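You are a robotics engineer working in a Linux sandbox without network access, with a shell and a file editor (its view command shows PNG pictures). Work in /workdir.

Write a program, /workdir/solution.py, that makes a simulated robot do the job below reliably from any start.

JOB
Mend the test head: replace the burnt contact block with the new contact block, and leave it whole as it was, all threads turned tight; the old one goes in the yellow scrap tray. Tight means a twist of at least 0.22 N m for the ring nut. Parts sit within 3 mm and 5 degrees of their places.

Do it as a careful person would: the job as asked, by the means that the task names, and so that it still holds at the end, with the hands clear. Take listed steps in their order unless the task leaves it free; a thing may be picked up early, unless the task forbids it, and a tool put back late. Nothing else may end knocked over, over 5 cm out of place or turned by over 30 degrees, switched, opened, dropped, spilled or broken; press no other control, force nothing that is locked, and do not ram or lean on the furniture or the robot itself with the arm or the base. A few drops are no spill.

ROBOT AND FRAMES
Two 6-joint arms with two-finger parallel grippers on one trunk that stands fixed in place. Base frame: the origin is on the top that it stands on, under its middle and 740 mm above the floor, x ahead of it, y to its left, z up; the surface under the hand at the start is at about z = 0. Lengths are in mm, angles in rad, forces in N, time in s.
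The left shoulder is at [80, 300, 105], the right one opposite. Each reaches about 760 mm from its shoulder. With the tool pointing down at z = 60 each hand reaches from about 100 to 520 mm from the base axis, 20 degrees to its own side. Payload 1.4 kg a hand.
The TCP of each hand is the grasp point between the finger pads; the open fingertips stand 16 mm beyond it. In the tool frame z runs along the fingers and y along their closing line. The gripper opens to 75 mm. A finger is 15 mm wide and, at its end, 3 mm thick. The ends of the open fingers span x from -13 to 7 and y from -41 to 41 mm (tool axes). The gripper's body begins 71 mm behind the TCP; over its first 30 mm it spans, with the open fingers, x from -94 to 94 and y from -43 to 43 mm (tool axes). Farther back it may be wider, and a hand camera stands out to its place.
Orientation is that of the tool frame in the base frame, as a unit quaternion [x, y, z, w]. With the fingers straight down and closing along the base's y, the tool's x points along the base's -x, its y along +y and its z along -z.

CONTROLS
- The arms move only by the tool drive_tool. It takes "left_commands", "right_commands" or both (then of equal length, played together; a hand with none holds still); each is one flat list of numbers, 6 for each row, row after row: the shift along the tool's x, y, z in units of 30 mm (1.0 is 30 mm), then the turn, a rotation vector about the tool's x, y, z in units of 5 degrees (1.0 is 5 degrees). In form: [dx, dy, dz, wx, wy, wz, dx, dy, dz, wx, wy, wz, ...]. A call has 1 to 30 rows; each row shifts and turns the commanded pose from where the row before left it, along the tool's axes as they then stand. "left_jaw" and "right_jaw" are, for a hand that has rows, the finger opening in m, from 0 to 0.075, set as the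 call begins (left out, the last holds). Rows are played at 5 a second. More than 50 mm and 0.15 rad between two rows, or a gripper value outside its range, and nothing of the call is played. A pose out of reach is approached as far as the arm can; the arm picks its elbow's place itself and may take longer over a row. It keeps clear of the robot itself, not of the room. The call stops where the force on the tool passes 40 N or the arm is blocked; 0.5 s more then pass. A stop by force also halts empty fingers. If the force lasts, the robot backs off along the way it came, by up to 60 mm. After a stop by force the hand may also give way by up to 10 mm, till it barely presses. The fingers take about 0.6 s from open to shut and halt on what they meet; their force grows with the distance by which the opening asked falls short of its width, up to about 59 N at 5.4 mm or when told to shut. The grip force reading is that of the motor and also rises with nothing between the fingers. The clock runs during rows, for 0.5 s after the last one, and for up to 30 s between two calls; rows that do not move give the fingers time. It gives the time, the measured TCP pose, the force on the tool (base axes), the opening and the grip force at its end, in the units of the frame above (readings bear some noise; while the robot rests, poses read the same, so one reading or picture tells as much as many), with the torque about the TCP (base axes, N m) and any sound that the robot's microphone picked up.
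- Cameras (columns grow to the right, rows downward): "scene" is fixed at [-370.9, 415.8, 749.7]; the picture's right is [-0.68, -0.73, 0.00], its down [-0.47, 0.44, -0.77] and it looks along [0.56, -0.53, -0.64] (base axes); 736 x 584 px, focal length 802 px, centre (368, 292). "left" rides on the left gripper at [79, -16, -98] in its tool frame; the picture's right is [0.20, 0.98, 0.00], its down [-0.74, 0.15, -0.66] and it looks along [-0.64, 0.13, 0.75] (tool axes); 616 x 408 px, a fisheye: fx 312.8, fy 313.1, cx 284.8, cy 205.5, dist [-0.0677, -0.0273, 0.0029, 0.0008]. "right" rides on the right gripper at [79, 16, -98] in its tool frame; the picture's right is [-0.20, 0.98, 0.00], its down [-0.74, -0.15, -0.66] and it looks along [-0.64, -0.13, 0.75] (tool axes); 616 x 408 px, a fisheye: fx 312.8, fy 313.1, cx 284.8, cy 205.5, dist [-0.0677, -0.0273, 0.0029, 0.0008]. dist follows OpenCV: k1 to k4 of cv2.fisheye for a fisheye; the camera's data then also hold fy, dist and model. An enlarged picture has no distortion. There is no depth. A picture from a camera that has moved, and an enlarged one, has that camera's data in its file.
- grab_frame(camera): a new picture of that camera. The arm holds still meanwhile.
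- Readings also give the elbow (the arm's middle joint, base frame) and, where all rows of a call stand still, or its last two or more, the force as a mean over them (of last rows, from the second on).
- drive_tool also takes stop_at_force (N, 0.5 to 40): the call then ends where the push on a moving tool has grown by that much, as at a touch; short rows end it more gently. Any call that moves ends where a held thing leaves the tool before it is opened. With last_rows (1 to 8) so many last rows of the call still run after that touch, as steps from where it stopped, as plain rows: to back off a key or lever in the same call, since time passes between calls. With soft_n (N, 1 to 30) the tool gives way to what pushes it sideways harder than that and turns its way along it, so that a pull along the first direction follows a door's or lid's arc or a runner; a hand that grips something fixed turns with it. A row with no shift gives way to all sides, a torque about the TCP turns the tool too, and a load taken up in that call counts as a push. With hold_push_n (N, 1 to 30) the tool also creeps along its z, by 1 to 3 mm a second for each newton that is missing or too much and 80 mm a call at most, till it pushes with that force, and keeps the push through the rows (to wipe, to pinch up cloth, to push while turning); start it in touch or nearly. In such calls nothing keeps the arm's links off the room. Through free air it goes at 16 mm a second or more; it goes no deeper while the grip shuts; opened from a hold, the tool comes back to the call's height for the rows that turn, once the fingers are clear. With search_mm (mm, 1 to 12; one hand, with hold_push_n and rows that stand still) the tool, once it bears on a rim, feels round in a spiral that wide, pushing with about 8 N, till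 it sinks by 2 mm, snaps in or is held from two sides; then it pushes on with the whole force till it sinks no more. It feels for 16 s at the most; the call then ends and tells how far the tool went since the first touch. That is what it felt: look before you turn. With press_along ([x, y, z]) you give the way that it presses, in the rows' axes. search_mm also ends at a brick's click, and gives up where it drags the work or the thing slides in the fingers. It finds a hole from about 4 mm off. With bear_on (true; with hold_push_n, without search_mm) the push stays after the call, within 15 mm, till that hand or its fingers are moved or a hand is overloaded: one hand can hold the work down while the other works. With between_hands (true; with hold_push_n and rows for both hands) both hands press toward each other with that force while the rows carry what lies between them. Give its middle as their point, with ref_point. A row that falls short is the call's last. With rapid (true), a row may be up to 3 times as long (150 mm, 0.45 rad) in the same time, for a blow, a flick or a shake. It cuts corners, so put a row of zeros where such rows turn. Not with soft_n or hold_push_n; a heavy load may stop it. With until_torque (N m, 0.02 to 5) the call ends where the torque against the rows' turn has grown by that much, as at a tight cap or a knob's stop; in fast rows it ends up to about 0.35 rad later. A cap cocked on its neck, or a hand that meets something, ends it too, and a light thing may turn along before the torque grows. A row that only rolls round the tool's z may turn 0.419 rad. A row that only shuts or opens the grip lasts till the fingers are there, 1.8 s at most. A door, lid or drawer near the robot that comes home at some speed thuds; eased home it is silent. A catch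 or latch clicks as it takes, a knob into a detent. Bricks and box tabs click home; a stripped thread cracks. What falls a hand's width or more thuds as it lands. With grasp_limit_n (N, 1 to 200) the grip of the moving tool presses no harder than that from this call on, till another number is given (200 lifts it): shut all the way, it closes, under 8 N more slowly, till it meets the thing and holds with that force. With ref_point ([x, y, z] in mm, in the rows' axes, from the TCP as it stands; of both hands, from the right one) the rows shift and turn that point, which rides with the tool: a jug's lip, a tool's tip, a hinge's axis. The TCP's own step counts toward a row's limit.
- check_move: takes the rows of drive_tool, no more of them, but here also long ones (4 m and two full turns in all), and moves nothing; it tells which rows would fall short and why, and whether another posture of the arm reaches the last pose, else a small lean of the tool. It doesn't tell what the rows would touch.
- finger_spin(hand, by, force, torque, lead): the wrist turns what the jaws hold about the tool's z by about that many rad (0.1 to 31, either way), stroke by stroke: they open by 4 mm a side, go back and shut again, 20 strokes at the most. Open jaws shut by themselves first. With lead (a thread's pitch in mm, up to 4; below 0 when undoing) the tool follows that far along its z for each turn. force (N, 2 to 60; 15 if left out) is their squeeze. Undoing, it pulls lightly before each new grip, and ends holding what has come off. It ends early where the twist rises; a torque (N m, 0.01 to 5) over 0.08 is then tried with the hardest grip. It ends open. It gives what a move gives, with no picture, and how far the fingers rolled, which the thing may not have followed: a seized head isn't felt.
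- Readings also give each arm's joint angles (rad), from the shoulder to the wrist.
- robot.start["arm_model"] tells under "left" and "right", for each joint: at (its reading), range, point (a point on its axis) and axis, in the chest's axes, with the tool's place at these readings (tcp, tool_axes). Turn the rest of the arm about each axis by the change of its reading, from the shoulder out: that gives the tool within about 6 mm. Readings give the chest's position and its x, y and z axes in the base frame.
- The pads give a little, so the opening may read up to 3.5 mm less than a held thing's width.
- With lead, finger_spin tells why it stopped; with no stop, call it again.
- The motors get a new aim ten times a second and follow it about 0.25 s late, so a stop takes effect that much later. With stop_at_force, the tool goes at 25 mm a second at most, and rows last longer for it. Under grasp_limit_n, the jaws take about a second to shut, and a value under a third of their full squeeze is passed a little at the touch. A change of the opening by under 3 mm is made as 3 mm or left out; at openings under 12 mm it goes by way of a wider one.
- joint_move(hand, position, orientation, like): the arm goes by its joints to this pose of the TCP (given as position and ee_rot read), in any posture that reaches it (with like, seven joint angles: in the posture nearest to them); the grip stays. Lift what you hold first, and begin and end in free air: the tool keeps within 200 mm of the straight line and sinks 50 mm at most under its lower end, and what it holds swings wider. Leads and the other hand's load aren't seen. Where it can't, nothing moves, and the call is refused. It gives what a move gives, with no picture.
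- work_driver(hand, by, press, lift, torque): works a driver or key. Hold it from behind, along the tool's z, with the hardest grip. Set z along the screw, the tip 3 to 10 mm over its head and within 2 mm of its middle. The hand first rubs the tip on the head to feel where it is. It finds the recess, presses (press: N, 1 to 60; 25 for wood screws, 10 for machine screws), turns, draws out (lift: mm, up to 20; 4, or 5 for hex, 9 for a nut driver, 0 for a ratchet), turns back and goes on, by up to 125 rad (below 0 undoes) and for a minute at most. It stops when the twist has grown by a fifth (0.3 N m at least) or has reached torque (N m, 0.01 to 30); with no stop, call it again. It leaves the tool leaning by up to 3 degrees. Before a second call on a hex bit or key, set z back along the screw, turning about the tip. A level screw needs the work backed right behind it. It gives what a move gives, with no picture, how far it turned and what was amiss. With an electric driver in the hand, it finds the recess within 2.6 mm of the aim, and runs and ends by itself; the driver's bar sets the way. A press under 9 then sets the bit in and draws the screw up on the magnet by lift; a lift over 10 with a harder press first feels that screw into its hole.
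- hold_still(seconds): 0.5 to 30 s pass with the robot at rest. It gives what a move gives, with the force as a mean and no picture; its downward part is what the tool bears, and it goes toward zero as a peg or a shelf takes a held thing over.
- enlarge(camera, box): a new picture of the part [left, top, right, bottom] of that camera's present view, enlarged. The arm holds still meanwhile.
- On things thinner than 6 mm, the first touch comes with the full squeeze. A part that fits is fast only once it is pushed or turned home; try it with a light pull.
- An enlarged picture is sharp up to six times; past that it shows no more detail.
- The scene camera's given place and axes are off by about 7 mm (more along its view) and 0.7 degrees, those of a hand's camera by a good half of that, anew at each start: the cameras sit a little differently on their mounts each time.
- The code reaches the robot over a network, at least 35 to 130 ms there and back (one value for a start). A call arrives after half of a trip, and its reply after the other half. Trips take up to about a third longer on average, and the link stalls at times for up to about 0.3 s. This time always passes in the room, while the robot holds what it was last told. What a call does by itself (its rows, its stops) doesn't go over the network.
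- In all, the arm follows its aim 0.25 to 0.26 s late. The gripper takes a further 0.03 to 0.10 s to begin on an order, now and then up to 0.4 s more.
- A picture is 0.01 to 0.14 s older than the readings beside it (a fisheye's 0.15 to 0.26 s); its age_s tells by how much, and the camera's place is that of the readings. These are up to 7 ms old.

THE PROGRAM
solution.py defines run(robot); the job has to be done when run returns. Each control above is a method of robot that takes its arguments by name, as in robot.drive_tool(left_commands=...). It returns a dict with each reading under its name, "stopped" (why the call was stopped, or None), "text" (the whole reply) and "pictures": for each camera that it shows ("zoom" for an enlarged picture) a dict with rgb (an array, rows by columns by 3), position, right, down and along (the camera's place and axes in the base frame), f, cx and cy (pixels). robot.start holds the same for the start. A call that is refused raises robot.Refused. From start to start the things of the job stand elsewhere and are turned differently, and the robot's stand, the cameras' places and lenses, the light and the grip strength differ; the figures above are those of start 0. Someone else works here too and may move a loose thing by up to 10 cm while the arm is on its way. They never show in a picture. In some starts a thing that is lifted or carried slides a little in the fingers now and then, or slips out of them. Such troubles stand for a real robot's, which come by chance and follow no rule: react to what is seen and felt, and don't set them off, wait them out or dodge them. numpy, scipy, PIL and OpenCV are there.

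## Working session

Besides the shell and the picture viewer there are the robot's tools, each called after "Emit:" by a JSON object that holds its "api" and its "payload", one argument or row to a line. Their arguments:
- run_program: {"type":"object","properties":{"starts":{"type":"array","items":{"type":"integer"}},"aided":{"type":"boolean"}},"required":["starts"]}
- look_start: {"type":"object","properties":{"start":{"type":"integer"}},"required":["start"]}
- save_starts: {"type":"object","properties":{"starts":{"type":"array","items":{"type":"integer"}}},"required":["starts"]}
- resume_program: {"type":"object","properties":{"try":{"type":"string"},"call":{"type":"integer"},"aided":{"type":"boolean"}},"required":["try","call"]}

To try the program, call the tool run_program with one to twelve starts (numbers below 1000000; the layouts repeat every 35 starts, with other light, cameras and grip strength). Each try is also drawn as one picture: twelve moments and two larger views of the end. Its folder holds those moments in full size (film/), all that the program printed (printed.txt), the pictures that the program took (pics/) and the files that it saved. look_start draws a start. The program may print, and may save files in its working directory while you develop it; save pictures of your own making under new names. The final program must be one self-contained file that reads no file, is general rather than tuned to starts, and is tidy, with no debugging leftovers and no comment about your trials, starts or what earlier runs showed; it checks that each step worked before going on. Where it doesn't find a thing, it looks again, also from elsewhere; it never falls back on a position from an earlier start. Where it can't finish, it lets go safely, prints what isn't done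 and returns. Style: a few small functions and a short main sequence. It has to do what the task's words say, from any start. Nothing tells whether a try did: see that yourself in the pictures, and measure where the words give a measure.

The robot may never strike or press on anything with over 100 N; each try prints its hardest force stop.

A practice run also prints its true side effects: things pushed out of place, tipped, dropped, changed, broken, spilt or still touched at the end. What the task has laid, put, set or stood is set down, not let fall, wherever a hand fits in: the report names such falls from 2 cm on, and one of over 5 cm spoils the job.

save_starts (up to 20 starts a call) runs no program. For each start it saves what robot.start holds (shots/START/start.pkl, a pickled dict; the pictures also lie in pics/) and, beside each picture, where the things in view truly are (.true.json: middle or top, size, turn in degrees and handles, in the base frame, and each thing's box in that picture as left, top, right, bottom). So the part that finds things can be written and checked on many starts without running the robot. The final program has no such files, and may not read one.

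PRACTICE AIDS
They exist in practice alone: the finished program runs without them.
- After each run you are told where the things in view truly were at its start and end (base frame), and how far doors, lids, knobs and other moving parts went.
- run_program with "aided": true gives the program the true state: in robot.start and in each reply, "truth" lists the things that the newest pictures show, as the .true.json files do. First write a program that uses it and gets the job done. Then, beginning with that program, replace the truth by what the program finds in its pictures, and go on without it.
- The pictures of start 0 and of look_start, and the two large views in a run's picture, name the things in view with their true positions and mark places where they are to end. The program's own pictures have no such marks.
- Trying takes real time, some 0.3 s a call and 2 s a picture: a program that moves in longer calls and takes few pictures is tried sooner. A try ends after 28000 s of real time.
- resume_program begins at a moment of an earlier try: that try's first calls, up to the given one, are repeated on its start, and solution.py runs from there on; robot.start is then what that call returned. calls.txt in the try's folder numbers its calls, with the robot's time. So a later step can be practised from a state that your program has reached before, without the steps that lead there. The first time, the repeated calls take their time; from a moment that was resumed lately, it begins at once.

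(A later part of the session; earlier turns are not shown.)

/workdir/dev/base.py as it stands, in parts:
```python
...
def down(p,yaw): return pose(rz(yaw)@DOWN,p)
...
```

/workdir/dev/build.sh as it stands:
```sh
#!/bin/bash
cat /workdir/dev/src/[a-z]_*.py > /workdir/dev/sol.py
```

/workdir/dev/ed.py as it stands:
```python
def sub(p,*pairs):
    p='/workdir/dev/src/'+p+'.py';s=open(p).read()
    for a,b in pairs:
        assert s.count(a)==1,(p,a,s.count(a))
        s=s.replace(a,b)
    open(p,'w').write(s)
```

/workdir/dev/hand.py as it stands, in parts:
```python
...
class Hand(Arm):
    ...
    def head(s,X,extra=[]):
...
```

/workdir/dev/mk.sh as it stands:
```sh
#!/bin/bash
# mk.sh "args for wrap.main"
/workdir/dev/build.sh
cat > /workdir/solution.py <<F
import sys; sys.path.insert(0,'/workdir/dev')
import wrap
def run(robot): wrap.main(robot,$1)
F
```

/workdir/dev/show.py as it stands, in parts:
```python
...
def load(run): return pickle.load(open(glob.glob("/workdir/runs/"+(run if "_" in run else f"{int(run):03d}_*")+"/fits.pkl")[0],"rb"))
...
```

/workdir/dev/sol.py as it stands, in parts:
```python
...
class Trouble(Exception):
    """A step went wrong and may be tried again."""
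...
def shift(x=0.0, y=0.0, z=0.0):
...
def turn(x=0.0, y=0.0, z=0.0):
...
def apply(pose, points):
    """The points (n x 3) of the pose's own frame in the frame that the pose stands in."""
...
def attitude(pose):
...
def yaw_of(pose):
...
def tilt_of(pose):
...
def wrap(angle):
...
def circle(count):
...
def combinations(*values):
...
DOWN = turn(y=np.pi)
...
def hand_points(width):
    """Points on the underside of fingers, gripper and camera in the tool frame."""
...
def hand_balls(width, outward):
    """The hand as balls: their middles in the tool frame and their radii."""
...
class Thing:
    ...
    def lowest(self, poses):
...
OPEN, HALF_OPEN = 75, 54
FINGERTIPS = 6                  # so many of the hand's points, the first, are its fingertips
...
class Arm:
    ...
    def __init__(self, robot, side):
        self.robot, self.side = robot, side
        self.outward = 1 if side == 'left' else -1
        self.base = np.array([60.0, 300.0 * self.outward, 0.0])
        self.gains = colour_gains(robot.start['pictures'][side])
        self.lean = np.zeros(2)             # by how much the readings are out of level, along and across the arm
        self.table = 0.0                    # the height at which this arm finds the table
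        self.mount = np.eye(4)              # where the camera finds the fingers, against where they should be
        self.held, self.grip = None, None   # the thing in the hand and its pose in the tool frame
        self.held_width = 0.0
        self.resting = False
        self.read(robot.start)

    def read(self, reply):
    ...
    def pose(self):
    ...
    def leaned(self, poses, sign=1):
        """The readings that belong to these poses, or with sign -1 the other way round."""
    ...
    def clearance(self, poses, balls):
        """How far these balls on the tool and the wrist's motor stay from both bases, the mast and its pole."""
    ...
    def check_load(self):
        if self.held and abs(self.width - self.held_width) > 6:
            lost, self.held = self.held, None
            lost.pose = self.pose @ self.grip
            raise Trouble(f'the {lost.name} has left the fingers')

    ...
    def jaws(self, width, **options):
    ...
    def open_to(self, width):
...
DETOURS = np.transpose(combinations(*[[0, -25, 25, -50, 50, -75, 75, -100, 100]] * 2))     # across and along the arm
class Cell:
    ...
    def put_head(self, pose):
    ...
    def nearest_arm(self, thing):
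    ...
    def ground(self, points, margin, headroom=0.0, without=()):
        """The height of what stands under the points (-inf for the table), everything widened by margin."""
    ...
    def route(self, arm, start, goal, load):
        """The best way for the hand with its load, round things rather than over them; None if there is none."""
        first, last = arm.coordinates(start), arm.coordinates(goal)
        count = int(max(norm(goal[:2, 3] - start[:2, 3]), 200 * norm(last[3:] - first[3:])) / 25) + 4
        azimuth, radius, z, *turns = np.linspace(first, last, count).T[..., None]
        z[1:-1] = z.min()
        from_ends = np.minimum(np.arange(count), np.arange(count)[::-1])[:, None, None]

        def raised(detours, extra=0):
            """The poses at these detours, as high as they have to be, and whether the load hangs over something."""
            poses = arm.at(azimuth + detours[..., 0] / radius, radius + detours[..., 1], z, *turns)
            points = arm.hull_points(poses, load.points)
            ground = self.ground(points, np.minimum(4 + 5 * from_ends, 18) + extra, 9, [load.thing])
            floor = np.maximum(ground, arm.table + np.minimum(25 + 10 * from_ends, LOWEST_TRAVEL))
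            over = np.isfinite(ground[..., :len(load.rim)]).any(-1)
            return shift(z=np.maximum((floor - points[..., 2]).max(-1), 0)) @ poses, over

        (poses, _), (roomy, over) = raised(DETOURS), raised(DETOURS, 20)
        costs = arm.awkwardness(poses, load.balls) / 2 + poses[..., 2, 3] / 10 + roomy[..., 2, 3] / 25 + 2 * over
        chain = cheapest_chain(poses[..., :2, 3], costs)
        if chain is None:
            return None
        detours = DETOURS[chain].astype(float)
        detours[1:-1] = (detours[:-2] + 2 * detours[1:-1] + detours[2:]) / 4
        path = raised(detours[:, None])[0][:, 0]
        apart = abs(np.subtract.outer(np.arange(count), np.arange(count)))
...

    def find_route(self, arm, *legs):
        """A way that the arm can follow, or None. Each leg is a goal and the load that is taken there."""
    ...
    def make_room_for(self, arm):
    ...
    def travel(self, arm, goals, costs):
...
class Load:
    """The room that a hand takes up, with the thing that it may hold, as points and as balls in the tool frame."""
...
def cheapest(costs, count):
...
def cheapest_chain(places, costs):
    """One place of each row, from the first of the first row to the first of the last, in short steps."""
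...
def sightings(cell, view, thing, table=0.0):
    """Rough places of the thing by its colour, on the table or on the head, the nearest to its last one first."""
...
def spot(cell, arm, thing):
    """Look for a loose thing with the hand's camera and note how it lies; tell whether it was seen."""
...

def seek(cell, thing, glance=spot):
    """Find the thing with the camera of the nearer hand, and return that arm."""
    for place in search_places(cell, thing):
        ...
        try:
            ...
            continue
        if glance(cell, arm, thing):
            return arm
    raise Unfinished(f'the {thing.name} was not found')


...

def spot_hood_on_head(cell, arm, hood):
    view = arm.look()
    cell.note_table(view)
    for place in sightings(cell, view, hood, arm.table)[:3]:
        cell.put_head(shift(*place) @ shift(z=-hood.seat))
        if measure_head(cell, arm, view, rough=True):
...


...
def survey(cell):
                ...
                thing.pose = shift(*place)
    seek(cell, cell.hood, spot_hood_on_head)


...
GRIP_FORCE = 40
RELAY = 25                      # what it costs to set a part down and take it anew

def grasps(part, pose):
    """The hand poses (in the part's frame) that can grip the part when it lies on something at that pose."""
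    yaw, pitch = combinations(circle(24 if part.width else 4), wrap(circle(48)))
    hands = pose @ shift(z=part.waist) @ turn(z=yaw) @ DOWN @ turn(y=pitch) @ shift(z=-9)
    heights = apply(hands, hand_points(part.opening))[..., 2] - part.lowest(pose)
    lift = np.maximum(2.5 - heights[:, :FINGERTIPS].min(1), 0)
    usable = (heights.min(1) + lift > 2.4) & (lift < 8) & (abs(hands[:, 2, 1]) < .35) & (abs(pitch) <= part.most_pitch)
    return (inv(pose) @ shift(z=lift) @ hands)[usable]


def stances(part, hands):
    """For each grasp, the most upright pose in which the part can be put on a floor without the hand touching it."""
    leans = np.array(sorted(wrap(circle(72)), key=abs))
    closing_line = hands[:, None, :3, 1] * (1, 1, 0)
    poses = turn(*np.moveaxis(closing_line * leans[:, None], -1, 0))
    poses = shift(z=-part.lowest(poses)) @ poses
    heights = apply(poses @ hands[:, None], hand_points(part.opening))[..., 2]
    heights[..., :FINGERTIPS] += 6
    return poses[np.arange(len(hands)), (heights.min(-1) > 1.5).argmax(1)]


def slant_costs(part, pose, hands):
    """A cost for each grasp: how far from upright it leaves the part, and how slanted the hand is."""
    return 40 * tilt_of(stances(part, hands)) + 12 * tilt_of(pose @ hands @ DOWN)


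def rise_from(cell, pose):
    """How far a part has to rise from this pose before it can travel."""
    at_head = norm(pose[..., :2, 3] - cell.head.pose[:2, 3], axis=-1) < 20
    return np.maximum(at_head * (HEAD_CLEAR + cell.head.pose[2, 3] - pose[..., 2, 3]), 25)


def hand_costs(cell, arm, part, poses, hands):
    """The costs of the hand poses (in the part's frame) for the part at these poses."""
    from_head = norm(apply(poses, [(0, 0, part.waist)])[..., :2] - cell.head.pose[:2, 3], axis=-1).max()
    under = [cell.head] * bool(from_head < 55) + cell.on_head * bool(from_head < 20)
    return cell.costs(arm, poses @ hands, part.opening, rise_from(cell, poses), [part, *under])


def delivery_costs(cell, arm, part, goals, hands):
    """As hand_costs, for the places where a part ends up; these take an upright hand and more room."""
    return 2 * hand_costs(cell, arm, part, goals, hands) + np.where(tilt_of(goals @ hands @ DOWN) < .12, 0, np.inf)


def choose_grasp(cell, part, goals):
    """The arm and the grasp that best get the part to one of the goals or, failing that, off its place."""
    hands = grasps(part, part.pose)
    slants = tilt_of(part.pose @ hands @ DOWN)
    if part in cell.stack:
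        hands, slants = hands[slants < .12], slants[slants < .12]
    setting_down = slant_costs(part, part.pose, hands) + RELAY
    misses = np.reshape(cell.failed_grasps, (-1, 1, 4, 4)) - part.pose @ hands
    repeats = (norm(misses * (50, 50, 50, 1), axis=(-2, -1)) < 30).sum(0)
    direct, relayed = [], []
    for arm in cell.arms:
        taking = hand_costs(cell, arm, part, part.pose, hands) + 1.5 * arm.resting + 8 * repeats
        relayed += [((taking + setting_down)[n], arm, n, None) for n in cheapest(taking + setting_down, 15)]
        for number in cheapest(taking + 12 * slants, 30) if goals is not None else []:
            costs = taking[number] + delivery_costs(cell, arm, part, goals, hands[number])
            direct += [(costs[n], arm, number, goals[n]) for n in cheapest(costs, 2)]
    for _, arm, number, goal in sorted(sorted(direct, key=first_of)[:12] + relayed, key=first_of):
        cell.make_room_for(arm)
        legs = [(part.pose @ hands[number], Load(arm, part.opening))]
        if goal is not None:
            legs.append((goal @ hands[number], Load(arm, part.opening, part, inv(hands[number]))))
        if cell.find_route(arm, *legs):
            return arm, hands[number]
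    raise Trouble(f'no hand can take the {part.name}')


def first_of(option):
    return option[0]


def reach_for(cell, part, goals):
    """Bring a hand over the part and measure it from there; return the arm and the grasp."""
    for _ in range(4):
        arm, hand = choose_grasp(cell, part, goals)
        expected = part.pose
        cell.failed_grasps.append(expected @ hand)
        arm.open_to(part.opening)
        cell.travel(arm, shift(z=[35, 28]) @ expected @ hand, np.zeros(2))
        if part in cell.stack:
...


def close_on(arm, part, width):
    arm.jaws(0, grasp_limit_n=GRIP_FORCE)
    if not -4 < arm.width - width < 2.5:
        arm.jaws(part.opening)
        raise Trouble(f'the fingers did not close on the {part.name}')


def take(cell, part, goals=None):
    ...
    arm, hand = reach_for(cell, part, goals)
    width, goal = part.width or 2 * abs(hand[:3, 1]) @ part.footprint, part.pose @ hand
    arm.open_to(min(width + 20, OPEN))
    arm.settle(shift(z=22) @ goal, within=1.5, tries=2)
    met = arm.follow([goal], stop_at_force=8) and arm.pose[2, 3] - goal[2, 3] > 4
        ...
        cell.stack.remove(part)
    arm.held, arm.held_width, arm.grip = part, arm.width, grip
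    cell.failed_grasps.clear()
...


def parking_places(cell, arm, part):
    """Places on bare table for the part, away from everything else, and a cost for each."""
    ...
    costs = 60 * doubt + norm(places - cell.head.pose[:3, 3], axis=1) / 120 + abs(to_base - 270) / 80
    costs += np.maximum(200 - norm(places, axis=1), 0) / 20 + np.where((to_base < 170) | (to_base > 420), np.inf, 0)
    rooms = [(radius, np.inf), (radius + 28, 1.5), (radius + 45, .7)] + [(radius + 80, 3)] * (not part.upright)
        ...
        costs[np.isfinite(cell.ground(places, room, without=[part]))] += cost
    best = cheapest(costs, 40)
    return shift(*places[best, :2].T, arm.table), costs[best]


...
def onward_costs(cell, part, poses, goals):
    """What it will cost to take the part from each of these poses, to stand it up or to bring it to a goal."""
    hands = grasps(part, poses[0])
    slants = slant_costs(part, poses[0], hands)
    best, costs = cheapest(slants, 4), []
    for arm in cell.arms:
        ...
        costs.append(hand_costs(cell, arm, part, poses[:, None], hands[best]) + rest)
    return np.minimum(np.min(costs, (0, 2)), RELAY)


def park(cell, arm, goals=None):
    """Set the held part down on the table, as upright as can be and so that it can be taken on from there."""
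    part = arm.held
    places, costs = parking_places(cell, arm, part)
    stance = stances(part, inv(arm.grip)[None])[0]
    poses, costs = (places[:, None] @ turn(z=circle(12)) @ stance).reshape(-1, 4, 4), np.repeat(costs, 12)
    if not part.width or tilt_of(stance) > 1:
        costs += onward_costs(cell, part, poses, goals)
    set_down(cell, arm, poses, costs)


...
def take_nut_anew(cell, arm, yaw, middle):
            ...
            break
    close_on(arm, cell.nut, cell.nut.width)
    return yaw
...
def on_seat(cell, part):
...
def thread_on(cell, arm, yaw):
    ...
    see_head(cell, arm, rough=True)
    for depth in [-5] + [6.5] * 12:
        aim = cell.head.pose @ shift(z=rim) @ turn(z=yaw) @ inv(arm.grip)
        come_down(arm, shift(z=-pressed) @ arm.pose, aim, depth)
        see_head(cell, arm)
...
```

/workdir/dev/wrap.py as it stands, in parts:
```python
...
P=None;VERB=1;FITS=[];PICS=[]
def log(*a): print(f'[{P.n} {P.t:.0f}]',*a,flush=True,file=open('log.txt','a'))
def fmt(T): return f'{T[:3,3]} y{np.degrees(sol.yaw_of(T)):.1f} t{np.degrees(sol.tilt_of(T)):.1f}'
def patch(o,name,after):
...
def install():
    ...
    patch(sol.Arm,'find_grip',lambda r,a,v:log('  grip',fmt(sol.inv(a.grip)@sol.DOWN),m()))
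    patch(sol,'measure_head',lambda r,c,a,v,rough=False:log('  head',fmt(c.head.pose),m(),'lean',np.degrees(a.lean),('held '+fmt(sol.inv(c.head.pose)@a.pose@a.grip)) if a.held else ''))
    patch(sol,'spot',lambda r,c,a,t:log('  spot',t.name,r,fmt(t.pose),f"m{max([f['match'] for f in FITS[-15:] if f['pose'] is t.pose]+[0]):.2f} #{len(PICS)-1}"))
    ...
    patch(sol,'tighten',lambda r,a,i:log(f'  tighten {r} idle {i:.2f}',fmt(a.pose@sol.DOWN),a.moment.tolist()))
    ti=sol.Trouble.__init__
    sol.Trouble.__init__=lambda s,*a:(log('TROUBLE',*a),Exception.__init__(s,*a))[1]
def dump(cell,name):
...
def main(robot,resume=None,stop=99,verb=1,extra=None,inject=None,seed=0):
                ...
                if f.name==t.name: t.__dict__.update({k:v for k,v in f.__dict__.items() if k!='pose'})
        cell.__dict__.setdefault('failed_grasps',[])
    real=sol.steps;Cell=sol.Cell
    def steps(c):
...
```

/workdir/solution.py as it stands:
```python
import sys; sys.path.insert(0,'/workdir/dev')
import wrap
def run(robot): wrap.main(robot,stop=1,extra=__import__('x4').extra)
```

```bash
cd /workdir/dev; cp -r src src_v3; python3 - <<'E'
from ed import sub
s=open('src/f_steps.py').read()
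a=s.index('def grasps(');b=s.index('def rise_from(')
s=s[:a]+'''def grasps(part, pose):
    """The hand poses (in the part's frame) that can grip the part when it lies at that pose, and a cost for each.

    Besides square on, a block can be taken askew and off its middle, to get it out of a tight spot.
    """
    yaws, skews, offsets = (circle(24), 0, 0) if part.width else (circle(4), np.linspace(-5, 6, 12) * .26, (0, -8, 8))
    yaw, pitch, skew, offset = combinations(yaws, wrap(circle(48)), skews, offsets)
    hands = turn(z=skew) @ attitude(pose) @ turn(z=yaw) @ DOWN @ turn(y=pitch) @ shift(z=-9)
    hands[:, :3, 3] += apply(pose, [(0, 0, part.waist)]) + offset[:, None] * np.cross(hands[:, :3, 1], (0, 0, 1))
    heights = apply(hands, hand_points(part.opening))[..., 2] - part.lowest(pose)
    lift = np.maximum(2.5 - heights[:, :FINGERTIPS].min(1), 0)
    usable = (heights.min(1) + lift > 2.4) & (lift < 8) & (abs(hands[:, 2, 1]) < .35) & (abs(pitch) <= part.most_pitch)
    return (inv(pose) @ shift(z=lift) @ hands)[usable], (15 * abs(skew) + abs(offset))[usable]


def is_square(part, hands):
    """Whether the fingers close square on the sides of the part."""
    closing_line = abs(hands[..., :2, 1])
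    return (norm(closing_line, axis=-1) if part.width else closing_line.max(-1)) > .985


def stances(part, pose, hands):
    """For each grasp, the most upright pose in which the part can be put on a floor without the hand touching it.

    With a grasp that is not square, the part has to stay as it lay at that pose.
    """
    leans = np.array(sorted(wrap(circle(72)), key=abs))
    closing_line = hands[:, None, :3, 1] * (1, 1, 0)
    poses = turn(*np.moveaxis(closing_line * leans[:, None], -1, 0))
    poses[~is_square(part, hands)] = attitude(pose)
    poses = shift(z=-part.lowest(poses)) @ poses
    heights = apply(poses @ hands[:, None], hand_points(part.opening))[..., 2]
    heights[..., :FINGERTIPS] += 6
    return poses[np.arange(len(hands)), (heights.min(-1) > 1.5).argmax(1)]


def slant_costs(part, pose, hands):
    """A cost for each grasp: how far from upright it leaves the part, and how slanted the hand is."""
    return 40 * tilt_of(stances(part, pose, hands)) + 12 * tilt_of(pose @ hands @ DOWN)


'''+s[b:]
a=s.index('def delivery_costs(');b=s.index('def reach_for(')
s=s[:a]+'''def delivery_costs(cell, arm, part, goals, hands):
    """As hand_costs, for the places where a part ends up; these take a square, upright grasp and more room."""
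    proper = (tilt_of(goals @ hands @ DOWN) < .12) & is_square(part, hands)
    return 2 * hand_costs(cell, arm, part, goals, hands) + np.where(proper, 0, np.inf)


def grasp_options(cell, arm, part, goals):
    """The arm's ways to take the part, as (cost, arm, grasp, goal); with no goal, the part has to be set down."""
    hands, oddness = grasps(part, part.pose)
    slants = tilt_of(part.pose @ hands @ DOWN)
    taking = hand_costs(cell, arm, part, part.pose, hands) + oddness + 1.5 * arm.resting
    if part in cell.stack:
        taking[(slants > .12) | (oddness > 0)] = np.inf
    possible, relayed = np.isfinite(taking), taking + RELAY
    relayed[possible] += slant_costs(part, part.pose, hands[possible])
    options = []
    if goals is not None:
        relayed += norm(goals[0, :2, 3] - arm.base[:2]) / 60
        for number in cheapest(np.where(oddness, np.inf, taking + 12 * slants), 30):
            costs = taking[number] + delivery_costs(cell, arm, part, goals, hands[number])
            options += [(costs[n], arm, hands[number], goals[n]) for n in cheapest(costs, 2)]
    return options + [(relayed[n], arm, hands[n], None) for n in cheapest(relayed, 200)]


def choose_grasp(cell, part, goals):
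    """The arm and the grasp that best get the part to one of the goals or, failing that, off its place."""
    options = [option for arm in cell.arms for option in grasp_options(cell, arm, part, goals)]
    for _ in range(min(len(options), 40)):
        misses = np.reshape(cell.failed_grasps, (-1, 1, 4, 4)) - [part.pose @ option[2] for option in options]
        repeats = (norm(misses * (50, 50, 50, 1), axis=(-2, -1)) < 30).sum(0)
        _, arm, hand, goal = options.pop(np.argmin([option[0] for option in options] + 6 * repeats))
        cell.failed_grasps.append(part.pose @ hand)
        cell.make_room_for(arm)
        legs = [(part.pose @ hand, Load(arm, part.opening))]
        if goal is not None:
            legs.append((goal @ hand, Load(arm, part.opening, part, inv(hand))))
        if cell.find_route(arm, *legs):
            return arm, hand
    raise Trouble(f'no hand can take the {part.name}')


'''+s[b:]
open('src/f_steps.py','w').write(s)
sub('f_steps',("""        cell.failed_grasps.append(expected @ hand)
""",""),
("shift(z=[35, 28]) @ expected @ hand, np.zeros(2))","shift(z=[35, 28, 22]) @ expected @ hand, np.zeros(3))"),
("""def close_on(arm, part, width):
    arm.jaws(0, grasp_limit_n=GRIP_FORCE)
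    if not -4 < arm.width - width < 2.5:
""","""def close_on(arm, part, least, most):
    arm.jaws(0, grasp_limit_n=GRIP_FORCE)
    if not least - 4 < arm.width < most + 2.5:
"""),
("""    width, goal = part.width or 2 * abs(hand[:3, 1]) @ part.footprint, part.pose @ hand
    arm.open_to(min(width + 20, OPEN))
""","""    width, goal = part.width or np.ptp(part.body @ hand[:3, 1]), part.pose @ hand
    least = width if is_square(part, hand) else part.height
    arm.open_to(min(width + 20, part.opening))
"""),
("""    close_on(arm, part, width)
    grip = inv(arm.pose) @ part.pose
""","""    close_on(arm, part, least, width)
    grip = inv(arm.pose) @ part.pose
    grip[1, 3] -= apply(grip, [(0, 0, part.waist)])[0, 1]
"""),
("arm.held, arm.held_width, arm.grip = part, arm.width, grip","arm.held, arm.held_widths, arm.grip = part, (least - 7, arm.width + 6), grip"),
("close_on(arm, cell.nut, cell.nut.width)","close_on(arm, cell.nut, cell.nut.width, cell.nut.width)"),
("def parking_places(cell, arm, part):","def parking_places(cell, arm, part, count):"),
("(to_base > 420)","(to_base > 440)"),("best = cheapest(costs, 40)","best = cheapest(costs, count)"),
("""    hands = grasps(part, poses[0])
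    slants = slant_costs(part, poses[0], hands)
""","""    hands, oddness = grasps(part, poses[0])
    hands = hands[oddness == 0]
    slants = slant_costs(part, poses[0], hands)
"""),
("""    return np.minimum(np.min(costs, (0, 2)), RELAY)
""","""    remoteness = 0 if goals is None else norm(poses[:, :2, 3] - goals[0, :2, 3], axis=1) / 20
    return np.minimum(np.min(costs, (0, 2)), RELAY + remoteness)
"""),
("""    places, costs = parking_places(cell, arm, part)
    stance = stances(part, inv(arm.grip)[None])[0]
""","""    stance = stances(part, part.pose, inv(arm.grip)[None])[0]
    fussy = not part.width or tilt_of(stance) > 1
    places, costs = parking_places(cell, arm, part, 250 if fussy else 40)
"""),
("    if not part.width or tilt_of(stance) > 1:\n","    if fussy:\n"),
("""    \"\"\"Get the held part past the top of what stands on the head, correcting the aim after each touch.\"\"\"""",
"""    \"\"\"Get the held part past the top of what stands on the head.

    After each touch the aim is corrected; it also goes round in a widening spiral, and the push grows.
    \"\"\""""),
("""    for depth in [-5] + [6.5] * 12:
        aim = cell.head.pose @ shift(z=rim) @ turn(z=yaw) @ inv(arm.grip)
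""","""    for touch in range(-1, 16):
        depth = 6.5 + .3 * touch if touch >= 0 else -5
        aside = .36 * np.sqrt(max(touch - 1, 0)) * np.array([np.cos(2.4 * touch), np.sin(2.4 * touch)])
        aim = cell.head.pose @ shift(*aside, rim) @ turn(z=yaw) @ inv(arm.grip)
"""))
sub('c_arm',("        self.held_width = 0.0\n","        self.held_widths = (0, OPEN)        # between these openings the thing is still there\n"),
("if self.held and abs(self.width - self.held_width) > 6:","if self.held and not self.held_widths[0] < self.width < self.held_widths[1]:"))
sub('d_cell',("""        chain = cheapest_chain(""","""        if load.thing:      # what falls beside the base is hard to get back
            costs += np.maximum(210 - radius - DETOURS[:, 1], 0) / 8
        chain = cheapest_chain("""))
sub('e_find',("def seek(cell, thing, glance=spot):","def seek(cell, thing):"),
("""        if glance(cell, arm, thing):
""","""        if spot_hood_on_head(cell, arm) if thing in cell.stack else spot(cell, arm, thing):
"""),("seek(cell, cell.hood, spot_hood_on_head)","seek(cell, cell.hood)"),
("""def spot_hood_on_head(cell, arm, hood):
""","""def spot_hood_on_head(cell, arm):
"""),("sightings(cell, view, hood, arm.table)[:3]:\n        cell.put_head(shift(*place) @ shift(z=-hood.seat))","sightings(cell, view, cell.hood, arm.table)[:3]:\n        cell.put_head(shift(*place) @ shift(z=-cell.hood.seat))"))
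E
sed -i 's/lambda r,a,p,w:log(.  closed/lambda r,a,p,*w:log('"'"'  closed/' wrap.py
python3 - <<'E'
s=open('/workdir/dev/wrap.py').read()
s=s.replace("lambda s,*a:(log('TROUBLE',*a),","lambda s,*a:(log('TROUBLE',*a,[P.last.get(k+'_width') for k in('left','right')]),")
s=s.replace("""('held '+fmt(sol.inv(c.head.pose)@a.pose@a.grip)) if a.held else ''))""","""('held '+fmt(sol.inv(c.head.pose)@a.pose@a.grip)+f" F{P.last[a.side+'_ft_force'][2]}") if a.held else ''))""")
s=s.replace("    ti=sol.Trouble","    patch(sol.Arm,'jaws',lambda r,a,w,**k:w==0 and log('  shut',a.width))\n    ti=sol.Trouble")
s=s.replace("cell.__dict__.setdefault('failed_grasps',[])","cell.__dict__.setdefault('failed_grasps',[])\n        for a in cell.arms: a.__dict__.setdefault('held_widths',(0,75))")
open('/workdir/dev/wrap.py','w').write(s)
E
./build.sh; cat > t19.py <<'E'
"""offline relay planning from a checkpoint with a given block pose"""
from t7 import *
import sol
def sim(run,pose,cp=5):
    cell,_=pickle.load(open(f'../runs/{run}/cp{cp}.pkl','rb'));part=cell.new_block;part.pose=pose;goals=on_seat(cell,part);o=''
    for a in cell.arms: a.width=54
    t0=time.time()
    for k in range(6):
        a,h=choose_grasp(cell,part,goals);cell.failed_grasps.clear();a.reading=a.leaned(shift(z=25)@part.pose@h);a.held,a.grip=part,inv(h);a.resting=False
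        o+=f' | {part.pose[:2,3]} t{np.degrees(tilt_of(part.pose)):.0f} {a.side[0]} y{np.degrees(yaw_of(h@DOWN)):.0f} s{np.degrees(tilt_of(part.pose@h@DOWN)):.0f} cl{a.clearance(part.pose@h,hand_balls(54,a.outward)):.0f}'
        if delivery_costs(cell,a,part,goals,h).min()<RELAY+5: return o+f' OK {time.time()-t0:.0f}s'
        def sd(cell,arm,poses,costs):
            n=cell.travel(arm,shift(z=30)@poses@h,costs+hand_costs(cell,arm,part,poses,h));part.pose=poses[n];arm.held=None
        sol.set_down=sd;park(cell,a,goals)
    return o+' LOOP'
if __name__=='__main__':
    R=np.radians
    print(sim('029_start33',shift(25.7,179.7,9)@turn(z=R(93))))
    print(sim('029_start4',shift(-8,104,0)@turn(z=R(62))))
    print(sim('029_start4',shift(300,-200,0)@turn(z=R(0))))
    for y in (0,.7,1.5): print(sim('029_start24',shift(158,-337,12)@turn(z=y)@turn(y=np.pi/2)@shift(z=-6)))
    print(sim('029_start24',shift(250,-100,6)@turn(y=np.pi)@shift(z=-6)))
E
python3 t19.py
```

```text
 | [ 26. 180.] t0 r y-15 s30 cl1 | [ 280. -140.] t0 r y0 s0 cl135 OK 6s
 | [ -8. 104.] t0 l y90 s0 cl16 | [220. 360.] t0 l y0 s0 cl35 OK 5s
 | [ 300. -200.] t0 l y-90 s30 cl129 | [220. 360.] t0 l y-90 s0 cl56 OK 5s
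 | [ 152. -337.] t90 r y-60 s0 cl11 | [140. 120.] t90 l y0 s37 cl54 | [200. 140.] t10 r y180 s2 cl31 | [ 300. -460.] t0 r y90 s0 cl166 OK 11s
 | [ 153. -341.] t90 r y0 s15 cl7 | [140. 120.] t30 r y0 s15 cl20 | [ 360. -620.] t0 r y0 s0 cl297 OK 7s
 | [ 158. -343.] t90 r y-146 s8 cl15 | [ 360. -620.] t90 r y-0 s37 cl258 | [140. 120.] t10 r y-0 s20 cl28 | [ 300. -460.] t0 r y0 s0 cl125 OK 11s
 | [ 250. -100.] t180 r y-90 s23 cl139 | [120. 100.] t110 r y-90 s27 cl71 | [120. 100.] t35 r y90 s35 cl56 OK 7s
```

```bash
cd /workdir/dev; cat > t20.py <<'E'
from t7 import *
ims=[]
for run in sys.argv[1:]:
    cell,_=pickle.load(open(f'../runs/{run}/cp5.pkl','rb'))
    im=np.zeros((*cell.bare.shape,3),np.uint8);im[...,1]=cell.bare*110
    g=cell.ground(cell.cells,0);im[np.isfinite(g),0]=200
    arm=cell.nearest_arm(cell.head);P,c=parking_places(cell,arm,cell.new_block,250)
    im=cv2.resize(im,None,fx=5,fy=5,interpolation=0)
    for p,k in zip(P,c): cv2.circle(im,(int((p[0,3]+65)/2),int((p[1,3]+665)/2)),3,(255,255,255) if k<c[0]+1.5 else (255,255,0) if k<c[0]+4 else (0,0,255),-1)
    ims.append(im[::-1])
cv2.imwrite('m.png',np.concatenate(ims,1)[...,::-1])
E
python3 t20.py 029_start24 029_start4 029_start33 029_start0
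```

```text
(no output)
```

View /workdir/dev/m.png

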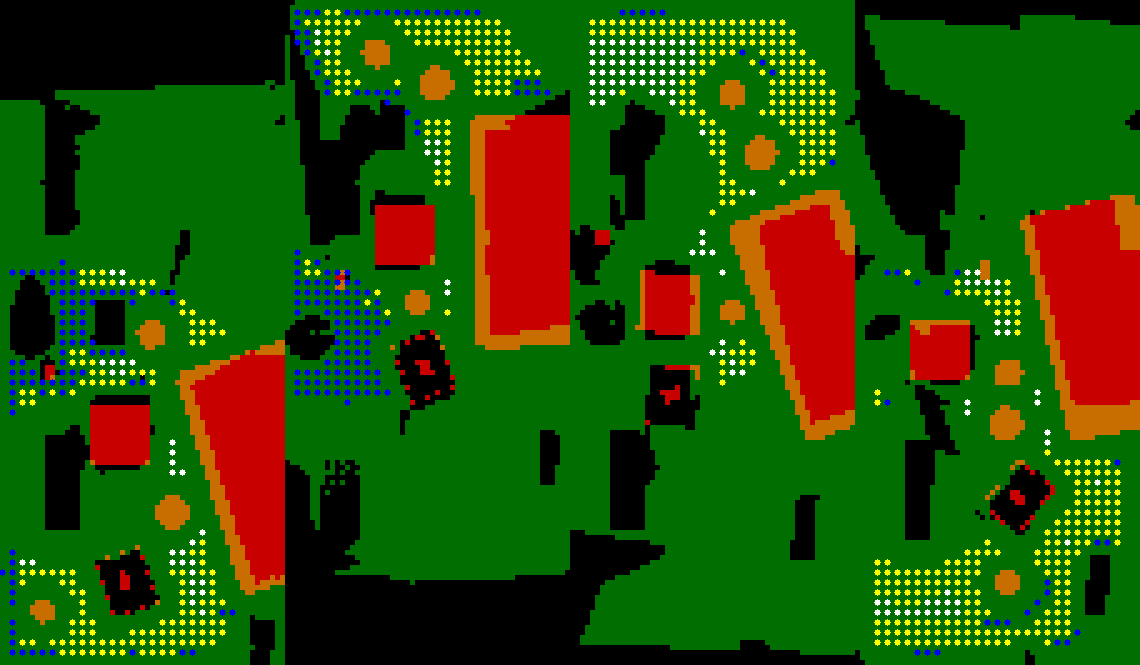

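```bash
cd /workdir/dev; python3 - <<'E'
from ed import sub
sub('f_steps',("axis=1) / 120 + abs","axis=1) / 90 + abs"))
E
./mk.sh "verb=1"
```

```text
(no output)
```

Emit:
{"api": "run_program", "payload": {
  "starts": [4,33,24,12,11,29,5,6,7,9,10,17]
}}

```text
start 4: the program ran to its end; ended at 454 s after 340 calls; force stops 0; side effects: none; picture: runs/032_start4/film.png
truly, at the start (base frame, mm): new contact block middle [58.0, 115.0, 10.0], turned -30.0 degrees; dust hood middle [175.0, 200.0, 66.0], turned -90.0 degrees; yellow scrap tray top [218.0, -66.0, 4.0], turned -69.0 degrees; nest plate middle [455.0, -240.0, 9.0], turned -95.0 degrees; leaflet middle [430.0, 196.0, 133.0], turned -87.0 degrees; antistatic pad middle [155.0, 420.0, 4.0], turned -90.0 degrees; yellow scrap tray middle [218.0, -66.0, 11.0], turned -69.0 degrees
truly, at the end (base frame, mm): dust hood middle [174.0, 202.0, 66.0], turned -91.0 degrees; ring nut middle [175.0, 200.0, 53.0], turned 27.0 degrees; burnt contact block middle [215.0, -67.0, 14.0], turned -70.0 degrees; yellow scrap tray top [218.0, -66.0, 4.0], turned -69.0 degrees; antistatic pad middle [155.0, 420.0, 4.0], turned -90.0 degrees; leaflet middle [430.0, 196.0, 133.0], turned -87.0 degrees; nest plate middle [455.0, -240.0, 9.0], turned -95.0 degrees; yellow scrap tray middle [218.0, -66.0, 11.0], turned -69.0 degrees
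The test head is mended.

start 33: the program ran to its end; ended at 501 s after 639 calls; force stops 0; side effects: th block is still touched; picture: runs/032_start33/film.png
truly, at the start (base frame, mm): new contact block middle [9.0, 174.0, 18.0], turned 6.0 degrees; dust hood middle [125.0, 50.0, 66.0], turned -90.0 degrees; yellow scrap tray top [133.0, -136.0, 4.0], turned -90.0 degrees; nest plate middle [405.0, -390.0, 9.0], turned -95.0 degrees; leaflet middle [441.0, 39.0, 133.0], turned -72.0 degrees; yellow scrap tray middle [133.0, -136.0, 11.0], turned -90.0 degrees
truly, at the end (base frame, mm): new contact block middle [3.0, 172.0, 34.0], turned 5.0 degrees; guide plate middle [255.0, 34.0, 6.0], turned -57.0 degrees; dust hood middle [319.0, 361.0, 32.0], turned 93.0 degrees; ring nut middle [256.0, -69.0, 16.0], turned 69.0 degrees; burnt contact block middle [131.0, -133.0, 14.0], turned 27.0 degrees; yellow scrap tray top [133.0, -136.0, 4.0], turned -90.0 degrees; antistatic pad middle [-23.0, 151.0, 4.0], turned -123.0 degrees; yellow scrap tray middle [133.0, -136.0, 11.0], turned -90.0 degrees; leaflet middle [441.0, 39.0, 133.0], turned -72.0 degrees
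Stopped: the new contact block could not be brought to its place. Not done: put on the new contact b
The hands are not clear yet: no way was found for the right arm.
The hands are not clear yet: no way was found for the right arm.
The hands are not clear yet: no way was found for the right arm.

start 24: the program ran to its end; ended at 467 s after 357 calls; force stops 0; side effects: none; picture: runs/032_start24/film.png
truly, at the start (base frame, mm): new contact block middle [34.0, -78.0, 10.0], turned -150.0 degrees; dust hood middle [175.0, -200.0, 66.0], turned -90.0 degrees; yellow scrap tray top [189.0, -502.0, 4.0], turned -71.0 degrees; leaflet middle [470.0, -276.0, 133.0], turned -72.0 degrees; yellow scrap tray middle [189.0, -502.0, 11.0], turned -71.0 degrees; antistatic pad middle [155.0, 20.0, 4.0], turned -90.0 degrees; nest plate middle [455.0, -640.0, 9.0], turned -95.0 degrees
truly, at the end (base frame, mm): dust hood middle [174.0, -201.0, 66.0], turned -90.0 degrees; burnt contact block middle [186.0, -499.0, 14.0], turned -101.0 degrees; yellow scrap tray top [189.0, -502.0, 4.0], turned -71.0 degrees; yellow scrap tray middle [189.0, -502.0, 11.0], turned -71.0 degrees; leaflet middle [470.0, -276.0, 133.0], turned -72.0 degrees; nest plate middle [455.0, -640.0, 9.0], turned -95.0 degrees; antistatic pad middle [155.0, 20.0, 4.0], turned -90.0 degrees
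The test head is mended.

start 12: the program ran to its end; ended at 514 s after 404 calls; force stops 0; side effects: none; picture: runs/032_start12/film.png
truly, at the start (base frame, mm): new contact block middle [103.0, 509.0, 10.0], turned -152.0 degrees; dust hood middle [175.0, 200.0, 66.0], turned -90.0 degrees; yellow scrap tray top [254.0, -67.0, 4.0], turned -108.0 degrees; nest plate middle [455.0, -240.0, 9.0], turned -95.0 degrees; leaflet middle [449.0, 292.0, 133.0], turned -74.0 degrees; antistatic pad middle [155.0, 420.0, 4.0], turned -90.0 degrees; yellow scrap tray middle [254.0, -67.0, 11.0], turned -108.0 degrees
truly, at the end (base frame, mm): dust hood middle [176.0, 202.0, 66.0], turned -90.0 degrees; ring nut middle [175.0, 200.0, 53.0], turned 62.0 degrees; burnt contact block middle [256.0, -67.0, 14.0], turned -73.0 degrees; yellow scrap tray top [254.0, -67.0, 4.0], turned -108.0 degrees; antistatic pad middle [155.0, 420.0, 4.0], turned -90.0 degrees; leaflet middle [449.0, 292.0, 133.0], turned -74.0 degrees; nest plate middle [455.0, -240.0, 9.0], turned -95.0 degrees; yellow scrap tray middle [254.0, -67.0, 11.0], turned -108.0 degrees
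The test head is mended.

start 11: the program ran to its end; ended at 553 s after 407 calls; force stops 0; side effects: none; picture: runs/032_start11/film.png
truly, at the start (base frame, mm): new contact block middle [69.0, 151.0, 10.0], turned 71.0 degrees; dust hood middle [175.0, 0.0, 66.0], turned -90.0 degrees; yellow scrap tray top [237.0, -270.0, 4.0], turned -69.0 degrees; nest plate middle [455.0, -440.0, 9.0], turned -95.0 degrees; yellow scrap tray middle [237.0, -270.0, 11.0], turned -69.0 degrees; leaflet middle [471.0, -20.0, 133.0], turned -105.0 degrees
truly, at the end (base frame, mm): dust hood middle [175.0, 2.0, 66.0], turned -90.0 degrees; ring nut middle [175.0, 0.0, 53.0], turned 165.0 degrees; burnt contact block middle [233.0, -274.0, 14.0], turned -129.0 degrees; yellow scrap tray top [237.0, -270.0, 4.0], turned -69.0 degrees; yellow scrap tray middle [237.0, -270.0, 11.0], turned -69.0 degrees; nest plate middle [455.0, -440.0, 9.0], turned -95.0 degrees; antistatic pad middle [155.0, 221.0, 4.0], turned -90.0 degrees
The test head is mended.

start 29: the program ran to its end; ended at 430 s after 331 calls; force stops 0; side effects: none; picture: runs/032_start29/film.png
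truly, at the start (base frame, mm): new contact block middle [62.0, -111.0, 10.0], turned -54.0 degrees; dust hood middle [175.0, -200.0, 66.0], turned -90.0 degrees; leaflet middle [502.0, -242.0, 133.0], turned -101.0 degrees; yellow scrap tray middle [127.0, -419.0, 11.0], turned -88.0 degrees; antistatic pad middle [155.0, 20.0, 4.0], turned -90.0 degrees; nest plate middle [455.0, -640.0, 9.0], turned -95.0 degrees
truly, at the end (base frame, mm): dust hood middle [173.0, -201.0, 66.0], turned -88.0 degrees; burnt contact block middle [130.0, -418.0, 14.0], turned -88.0 degrees; yellow scrap tray top [127.0, -419.0, 4.0], turned -88.0 degrees; yellow scrap tray middle [127.0, -419.0, 11.0], turned -88.0 degrees; nest plate middle [455.0, -640.0, 9.0], turned -95.0 degrees; leaflet middle [502.0, -242.0, 133.0], turned -101.0 degrees
The test head is mended.

start 5: the program ran to its end; ended at 465 s after 347 calls; force stops 0; side effects: none; picture: runs/032_start5/film.png
truly, at the start (base frame, mm): new contact block middle [263.0, 201.0, 10.0], turned -27.0 degrees; dust hood middle [175.0, 100.0, 66.0], turned -90.0 degrees; yellow scrap tray top [195.0, -159.0, 4.0], turned -52.0 degrees; nest plate middle [455.0, -340.0, 9.0], turned -95.0 degrees; leaflet middle [472.0, 56.0, 133.0], turned -105.0 degrees; antistatic pad middle [155.0, 320.0, 4.0], turned -90.0 degrees; yellow scrap tray middle [195.0, -159.0, 11.0], turned -52.0 degrees
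truly, at the end (base frame, mm): dust hood middle [176.0, 102.0, 66.0], turned -90.0 degrees; ring nut middle [175.0, 100.0, 53.0], turned -20.0 degrees; burnt contact block middle [195.0, -159.0, 14.0], turned 68.0 degrees; yellow scrap tray top [195.0, -160.0, 4.0], turned -52.0 degrees; antistatic pad middle [155.0, 320.0, 4.0], turned -90.0 degrees; nest plate middle [455.0, -340.0, 9.0], turned -95.0 degrees; yellow scrap tray middle [195.0, -160.0, 11.0], turned -52.0 degrees; leaflet middle [472.0, 56.0, 133.0], turned -105.0 degrees
The test head is mended.

start 6: the program ran to its end; ended at 552 s after 394 calls; force stops 0; side effects: none; picture: runs/032_start6/film.png
truly, at the start (base frame, mm): new contact block middle [229.0, 99.0, 10.0], turned 91.0 degrees; dust hood middle [175.0, -50.0, 66.0], turned -90.0 degrees; yellow scrap tray top [341.0, -276.0, 4.0], turned -87.0 degrees; yellow scrap tray middle [341.0, -276.0, 11.0], turned -87.0 degrees; nest plate middle [455.0, -490.0, 9.0], turned -95.0 degrees; antistatic pad middle [155.0, 170.0, 4.0], turned -90.0 degrees; leaflet middle [411.0, 48.0, 133.0], turned -105.0 degrees
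truly, at the end (base frame, mm): dust hood middle [176.0, -50.0, 66.0], turned -90.0 degrees; burnt contact block middle [340.0, -275.0, 14.0], turned -117.0 degrees; yellow scrap tray top [341.0, -276.0, 4.0], turned -87.0 degrees; yellow scrap tray middle [341.0, -276.0, 11.0], turned -87.0 degrees; nest plate middle [455.0, -490.0, 9.0], turned -95.0 degrees; antistatic pad middle [155.0, 170.0, 4.0], turned -90.0 degrees; leaflet middle [411.0, 48.0, 133.0], turned -105.0 degrees
The test head is mended.

start 7: the program ran to its end; ended at 528 s after 378 calls; force stops 0; side effects: none; picture: runs/032_start7/film.png
truly, at the start (base frame, mm): new contact block middle [333.0, 256.0, 10.0], turned 166.0 degrees; dust hood middle [175.0, 100.0, 66.0], turned -90.0 degrees; yellow scrap tray top [181.0, -167.0, 4.0], turned -107.0 degrees; nest plate middle [455.0, -340.0, 9.0], turned -95.0 degrees; leaflet middle [499.0, 51.0, 133.0], turned -98.0 degrees; antistatic pad middle [155.0, 320.0, 4.0], turned -90.0 degrees; yellow scrap tray middle [181.0, -167.0, 11.0], turned -107.0 degrees
truly, at the end (base frame, mm): dust hood middle [175.0, 101.0, 66.0], turned -90.0 degrees; ring nut middle [175.0, 100.0, 53.0], turned 166.0 degrees; burnt contact block middle [179.0, -166.0, 14.0], turned 105.0 degrees; yellow scrap tray top [181.0, -167.0, 4.0], turned -107.0 degrees; antistatic pad middle [155.0, 320.0, 4.0], turned -90.0 degrees; nest plate middle [455.0, -340.0, 9.0], turned -95.0 degrees; yellow scrap tray middle [181.0, -167.0, 11.0], turned -107.0 degrees; leaflet middle [499.0, 51.0, 133.0], turned -98.0 degrees
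The test head is mended.

start 9: the program ran to its end; ended at 473 s after 360 calls; force stops 0; side effects: none; picture: runs/032_start9/film.png
truly, at the start (base frame, mm): new contact block middle [239.0, 312.0, 10.0], turned -120.0 degrees; dust hood middle [175.0, 100.0, 66.0], turned -90.0 degrees; yellow scrap tray top [151.0, -96.0, 4.0], turned -92.0 degrees; nest plate middle [455.0, -340.0, 9.0], turned -95.0 degrees; antistatic pad middle [155.0, 320.0, 4.0], turned -90.0 degrees; leaflet middle [440.0, 98.0, 133.0], turned -94.0 degrees; yellow scrap tray middle [151.0, -96.0, 11.0], turned -92.0 degrees
truly, at the end (base frame, mm): dust hood middle [176.0, 100.0, 66.0], turned -90.0 degrees; ring nut middle [175.0, 100.0, 53.0], turned 163.0 degrees; burnt contact block middle [155.0, -96.0, 14.0], turned -155.0 degrees; yellow scrap tray top [151.0, -96.0, 4.0], turned -92.0 degrees; antistatic pad middle [155.0, 320.0, 4.0], turned -90.0 degrees; nest plate middle [455.0, -340.0, 9.0], turned -95.0 degrees; yellow scrap tray middle [151.0, -96.0, 11.0], turned -92.0 degrees; leaflet middle [440.0, 98.0, 133.0], turned -94.0 degrees
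The test head is mended.

start 10: the program ran to its end; ended at 463 s after 333 calls; force stops 0; side effects: none; picture: runs/032_start10/film.png
truly, at the start (base frame, mm): new contact block middle [310.0, 104.0, 10.0], turned 108.0 degrees; dust hood middle [175.0, 100.0, 66.0], turned -90.0 degrees; yellow scrap tray top [157.0, -92.0, 4.0], turned -104.0 degrees; nest plate middle [455.0, -340.0, 9.0], turned -95.0 degrees; antistatic pad middle [155.0, 320.0, 4.0], turned -90.0 degrees; leaflet middle [500.0, 23.0, 133.0], turned -105.0 degrees; yellow scrap tray middle [157.0, -92.0, 11.0], turned -104.0 degrees
truly, at the end (base frame, mm): dust hood middle [175.0, 101.0, 66.0], turned -90.0 degrees; ring nut middle [175.0, 100.0, 53.0], turned 8.0 degrees; burnt contact block middle [156.0, -89.0, 14.0], turned 18.0 degrees; yellow scrap tray top [157.0, -92.0, 4.0], turned -104.0 degrees; antistatic pad middle [155.0, 320.0, 4.0], turned -90.0 degrees; nest plate middle [455.0, -340.0, 9.0], turned -95.0 degrees; yellow scrap tray middle [157.0, -92.0, 11.0], turned -104.0 degrees
The test head is mended.

start 17: the program ran to its end; ended at 508 s after 351 calls; force stops 0; side effects: none; picture: runs/032_start17/film.png
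truly, at the start (base frame, mm): new contact block middle [94.0, 123.0, 10.0], turned 101.0 degrees; dust hood middle [175.0, 0.0, 66.0], turned -90.0 degrees; yellow scrap tray top [260.0, -294.0, 4.0], turned -126.0 degrees; yellow scrap tray middle [260.0, -294.0, 11.0], turned -126.0 degrees; nest plate middle [455.0, -440.0, 9.0], turned -95.0 degrees; antistatic pad middle [155.0, 220.0, 4.0], turned -90.0 degrees; leaflet middle [418.0, 76.0, 133.0], turned -102.0 degrees
truly, at the end (base frame, mm): dust hood middle [175.0, 2.0, 66.0], turned -91.0 degrees; ring nut middle [175.0, 0.0, 53.0], turned -99.0 degrees; burnt contact block middle [259.0, -293.0, 14.0], turned -159.0 degrees; yellow scrap tray top [260.0, -294.0, 4.0], turned -126.0 degrees; yellow scrap tray middle [260.0, -294.0, 11.0], turned -126.0 degrees; nest plate middle [455.0, -440.0, 9.0], turned -95.0 degrees; antistatic pad middle [155.0, 220.0, 4.0], turned -90.0 degrees; leaflet middle [418.0, 76.0, 133.0], turned -102.0 degrees
The test head is mended.
```

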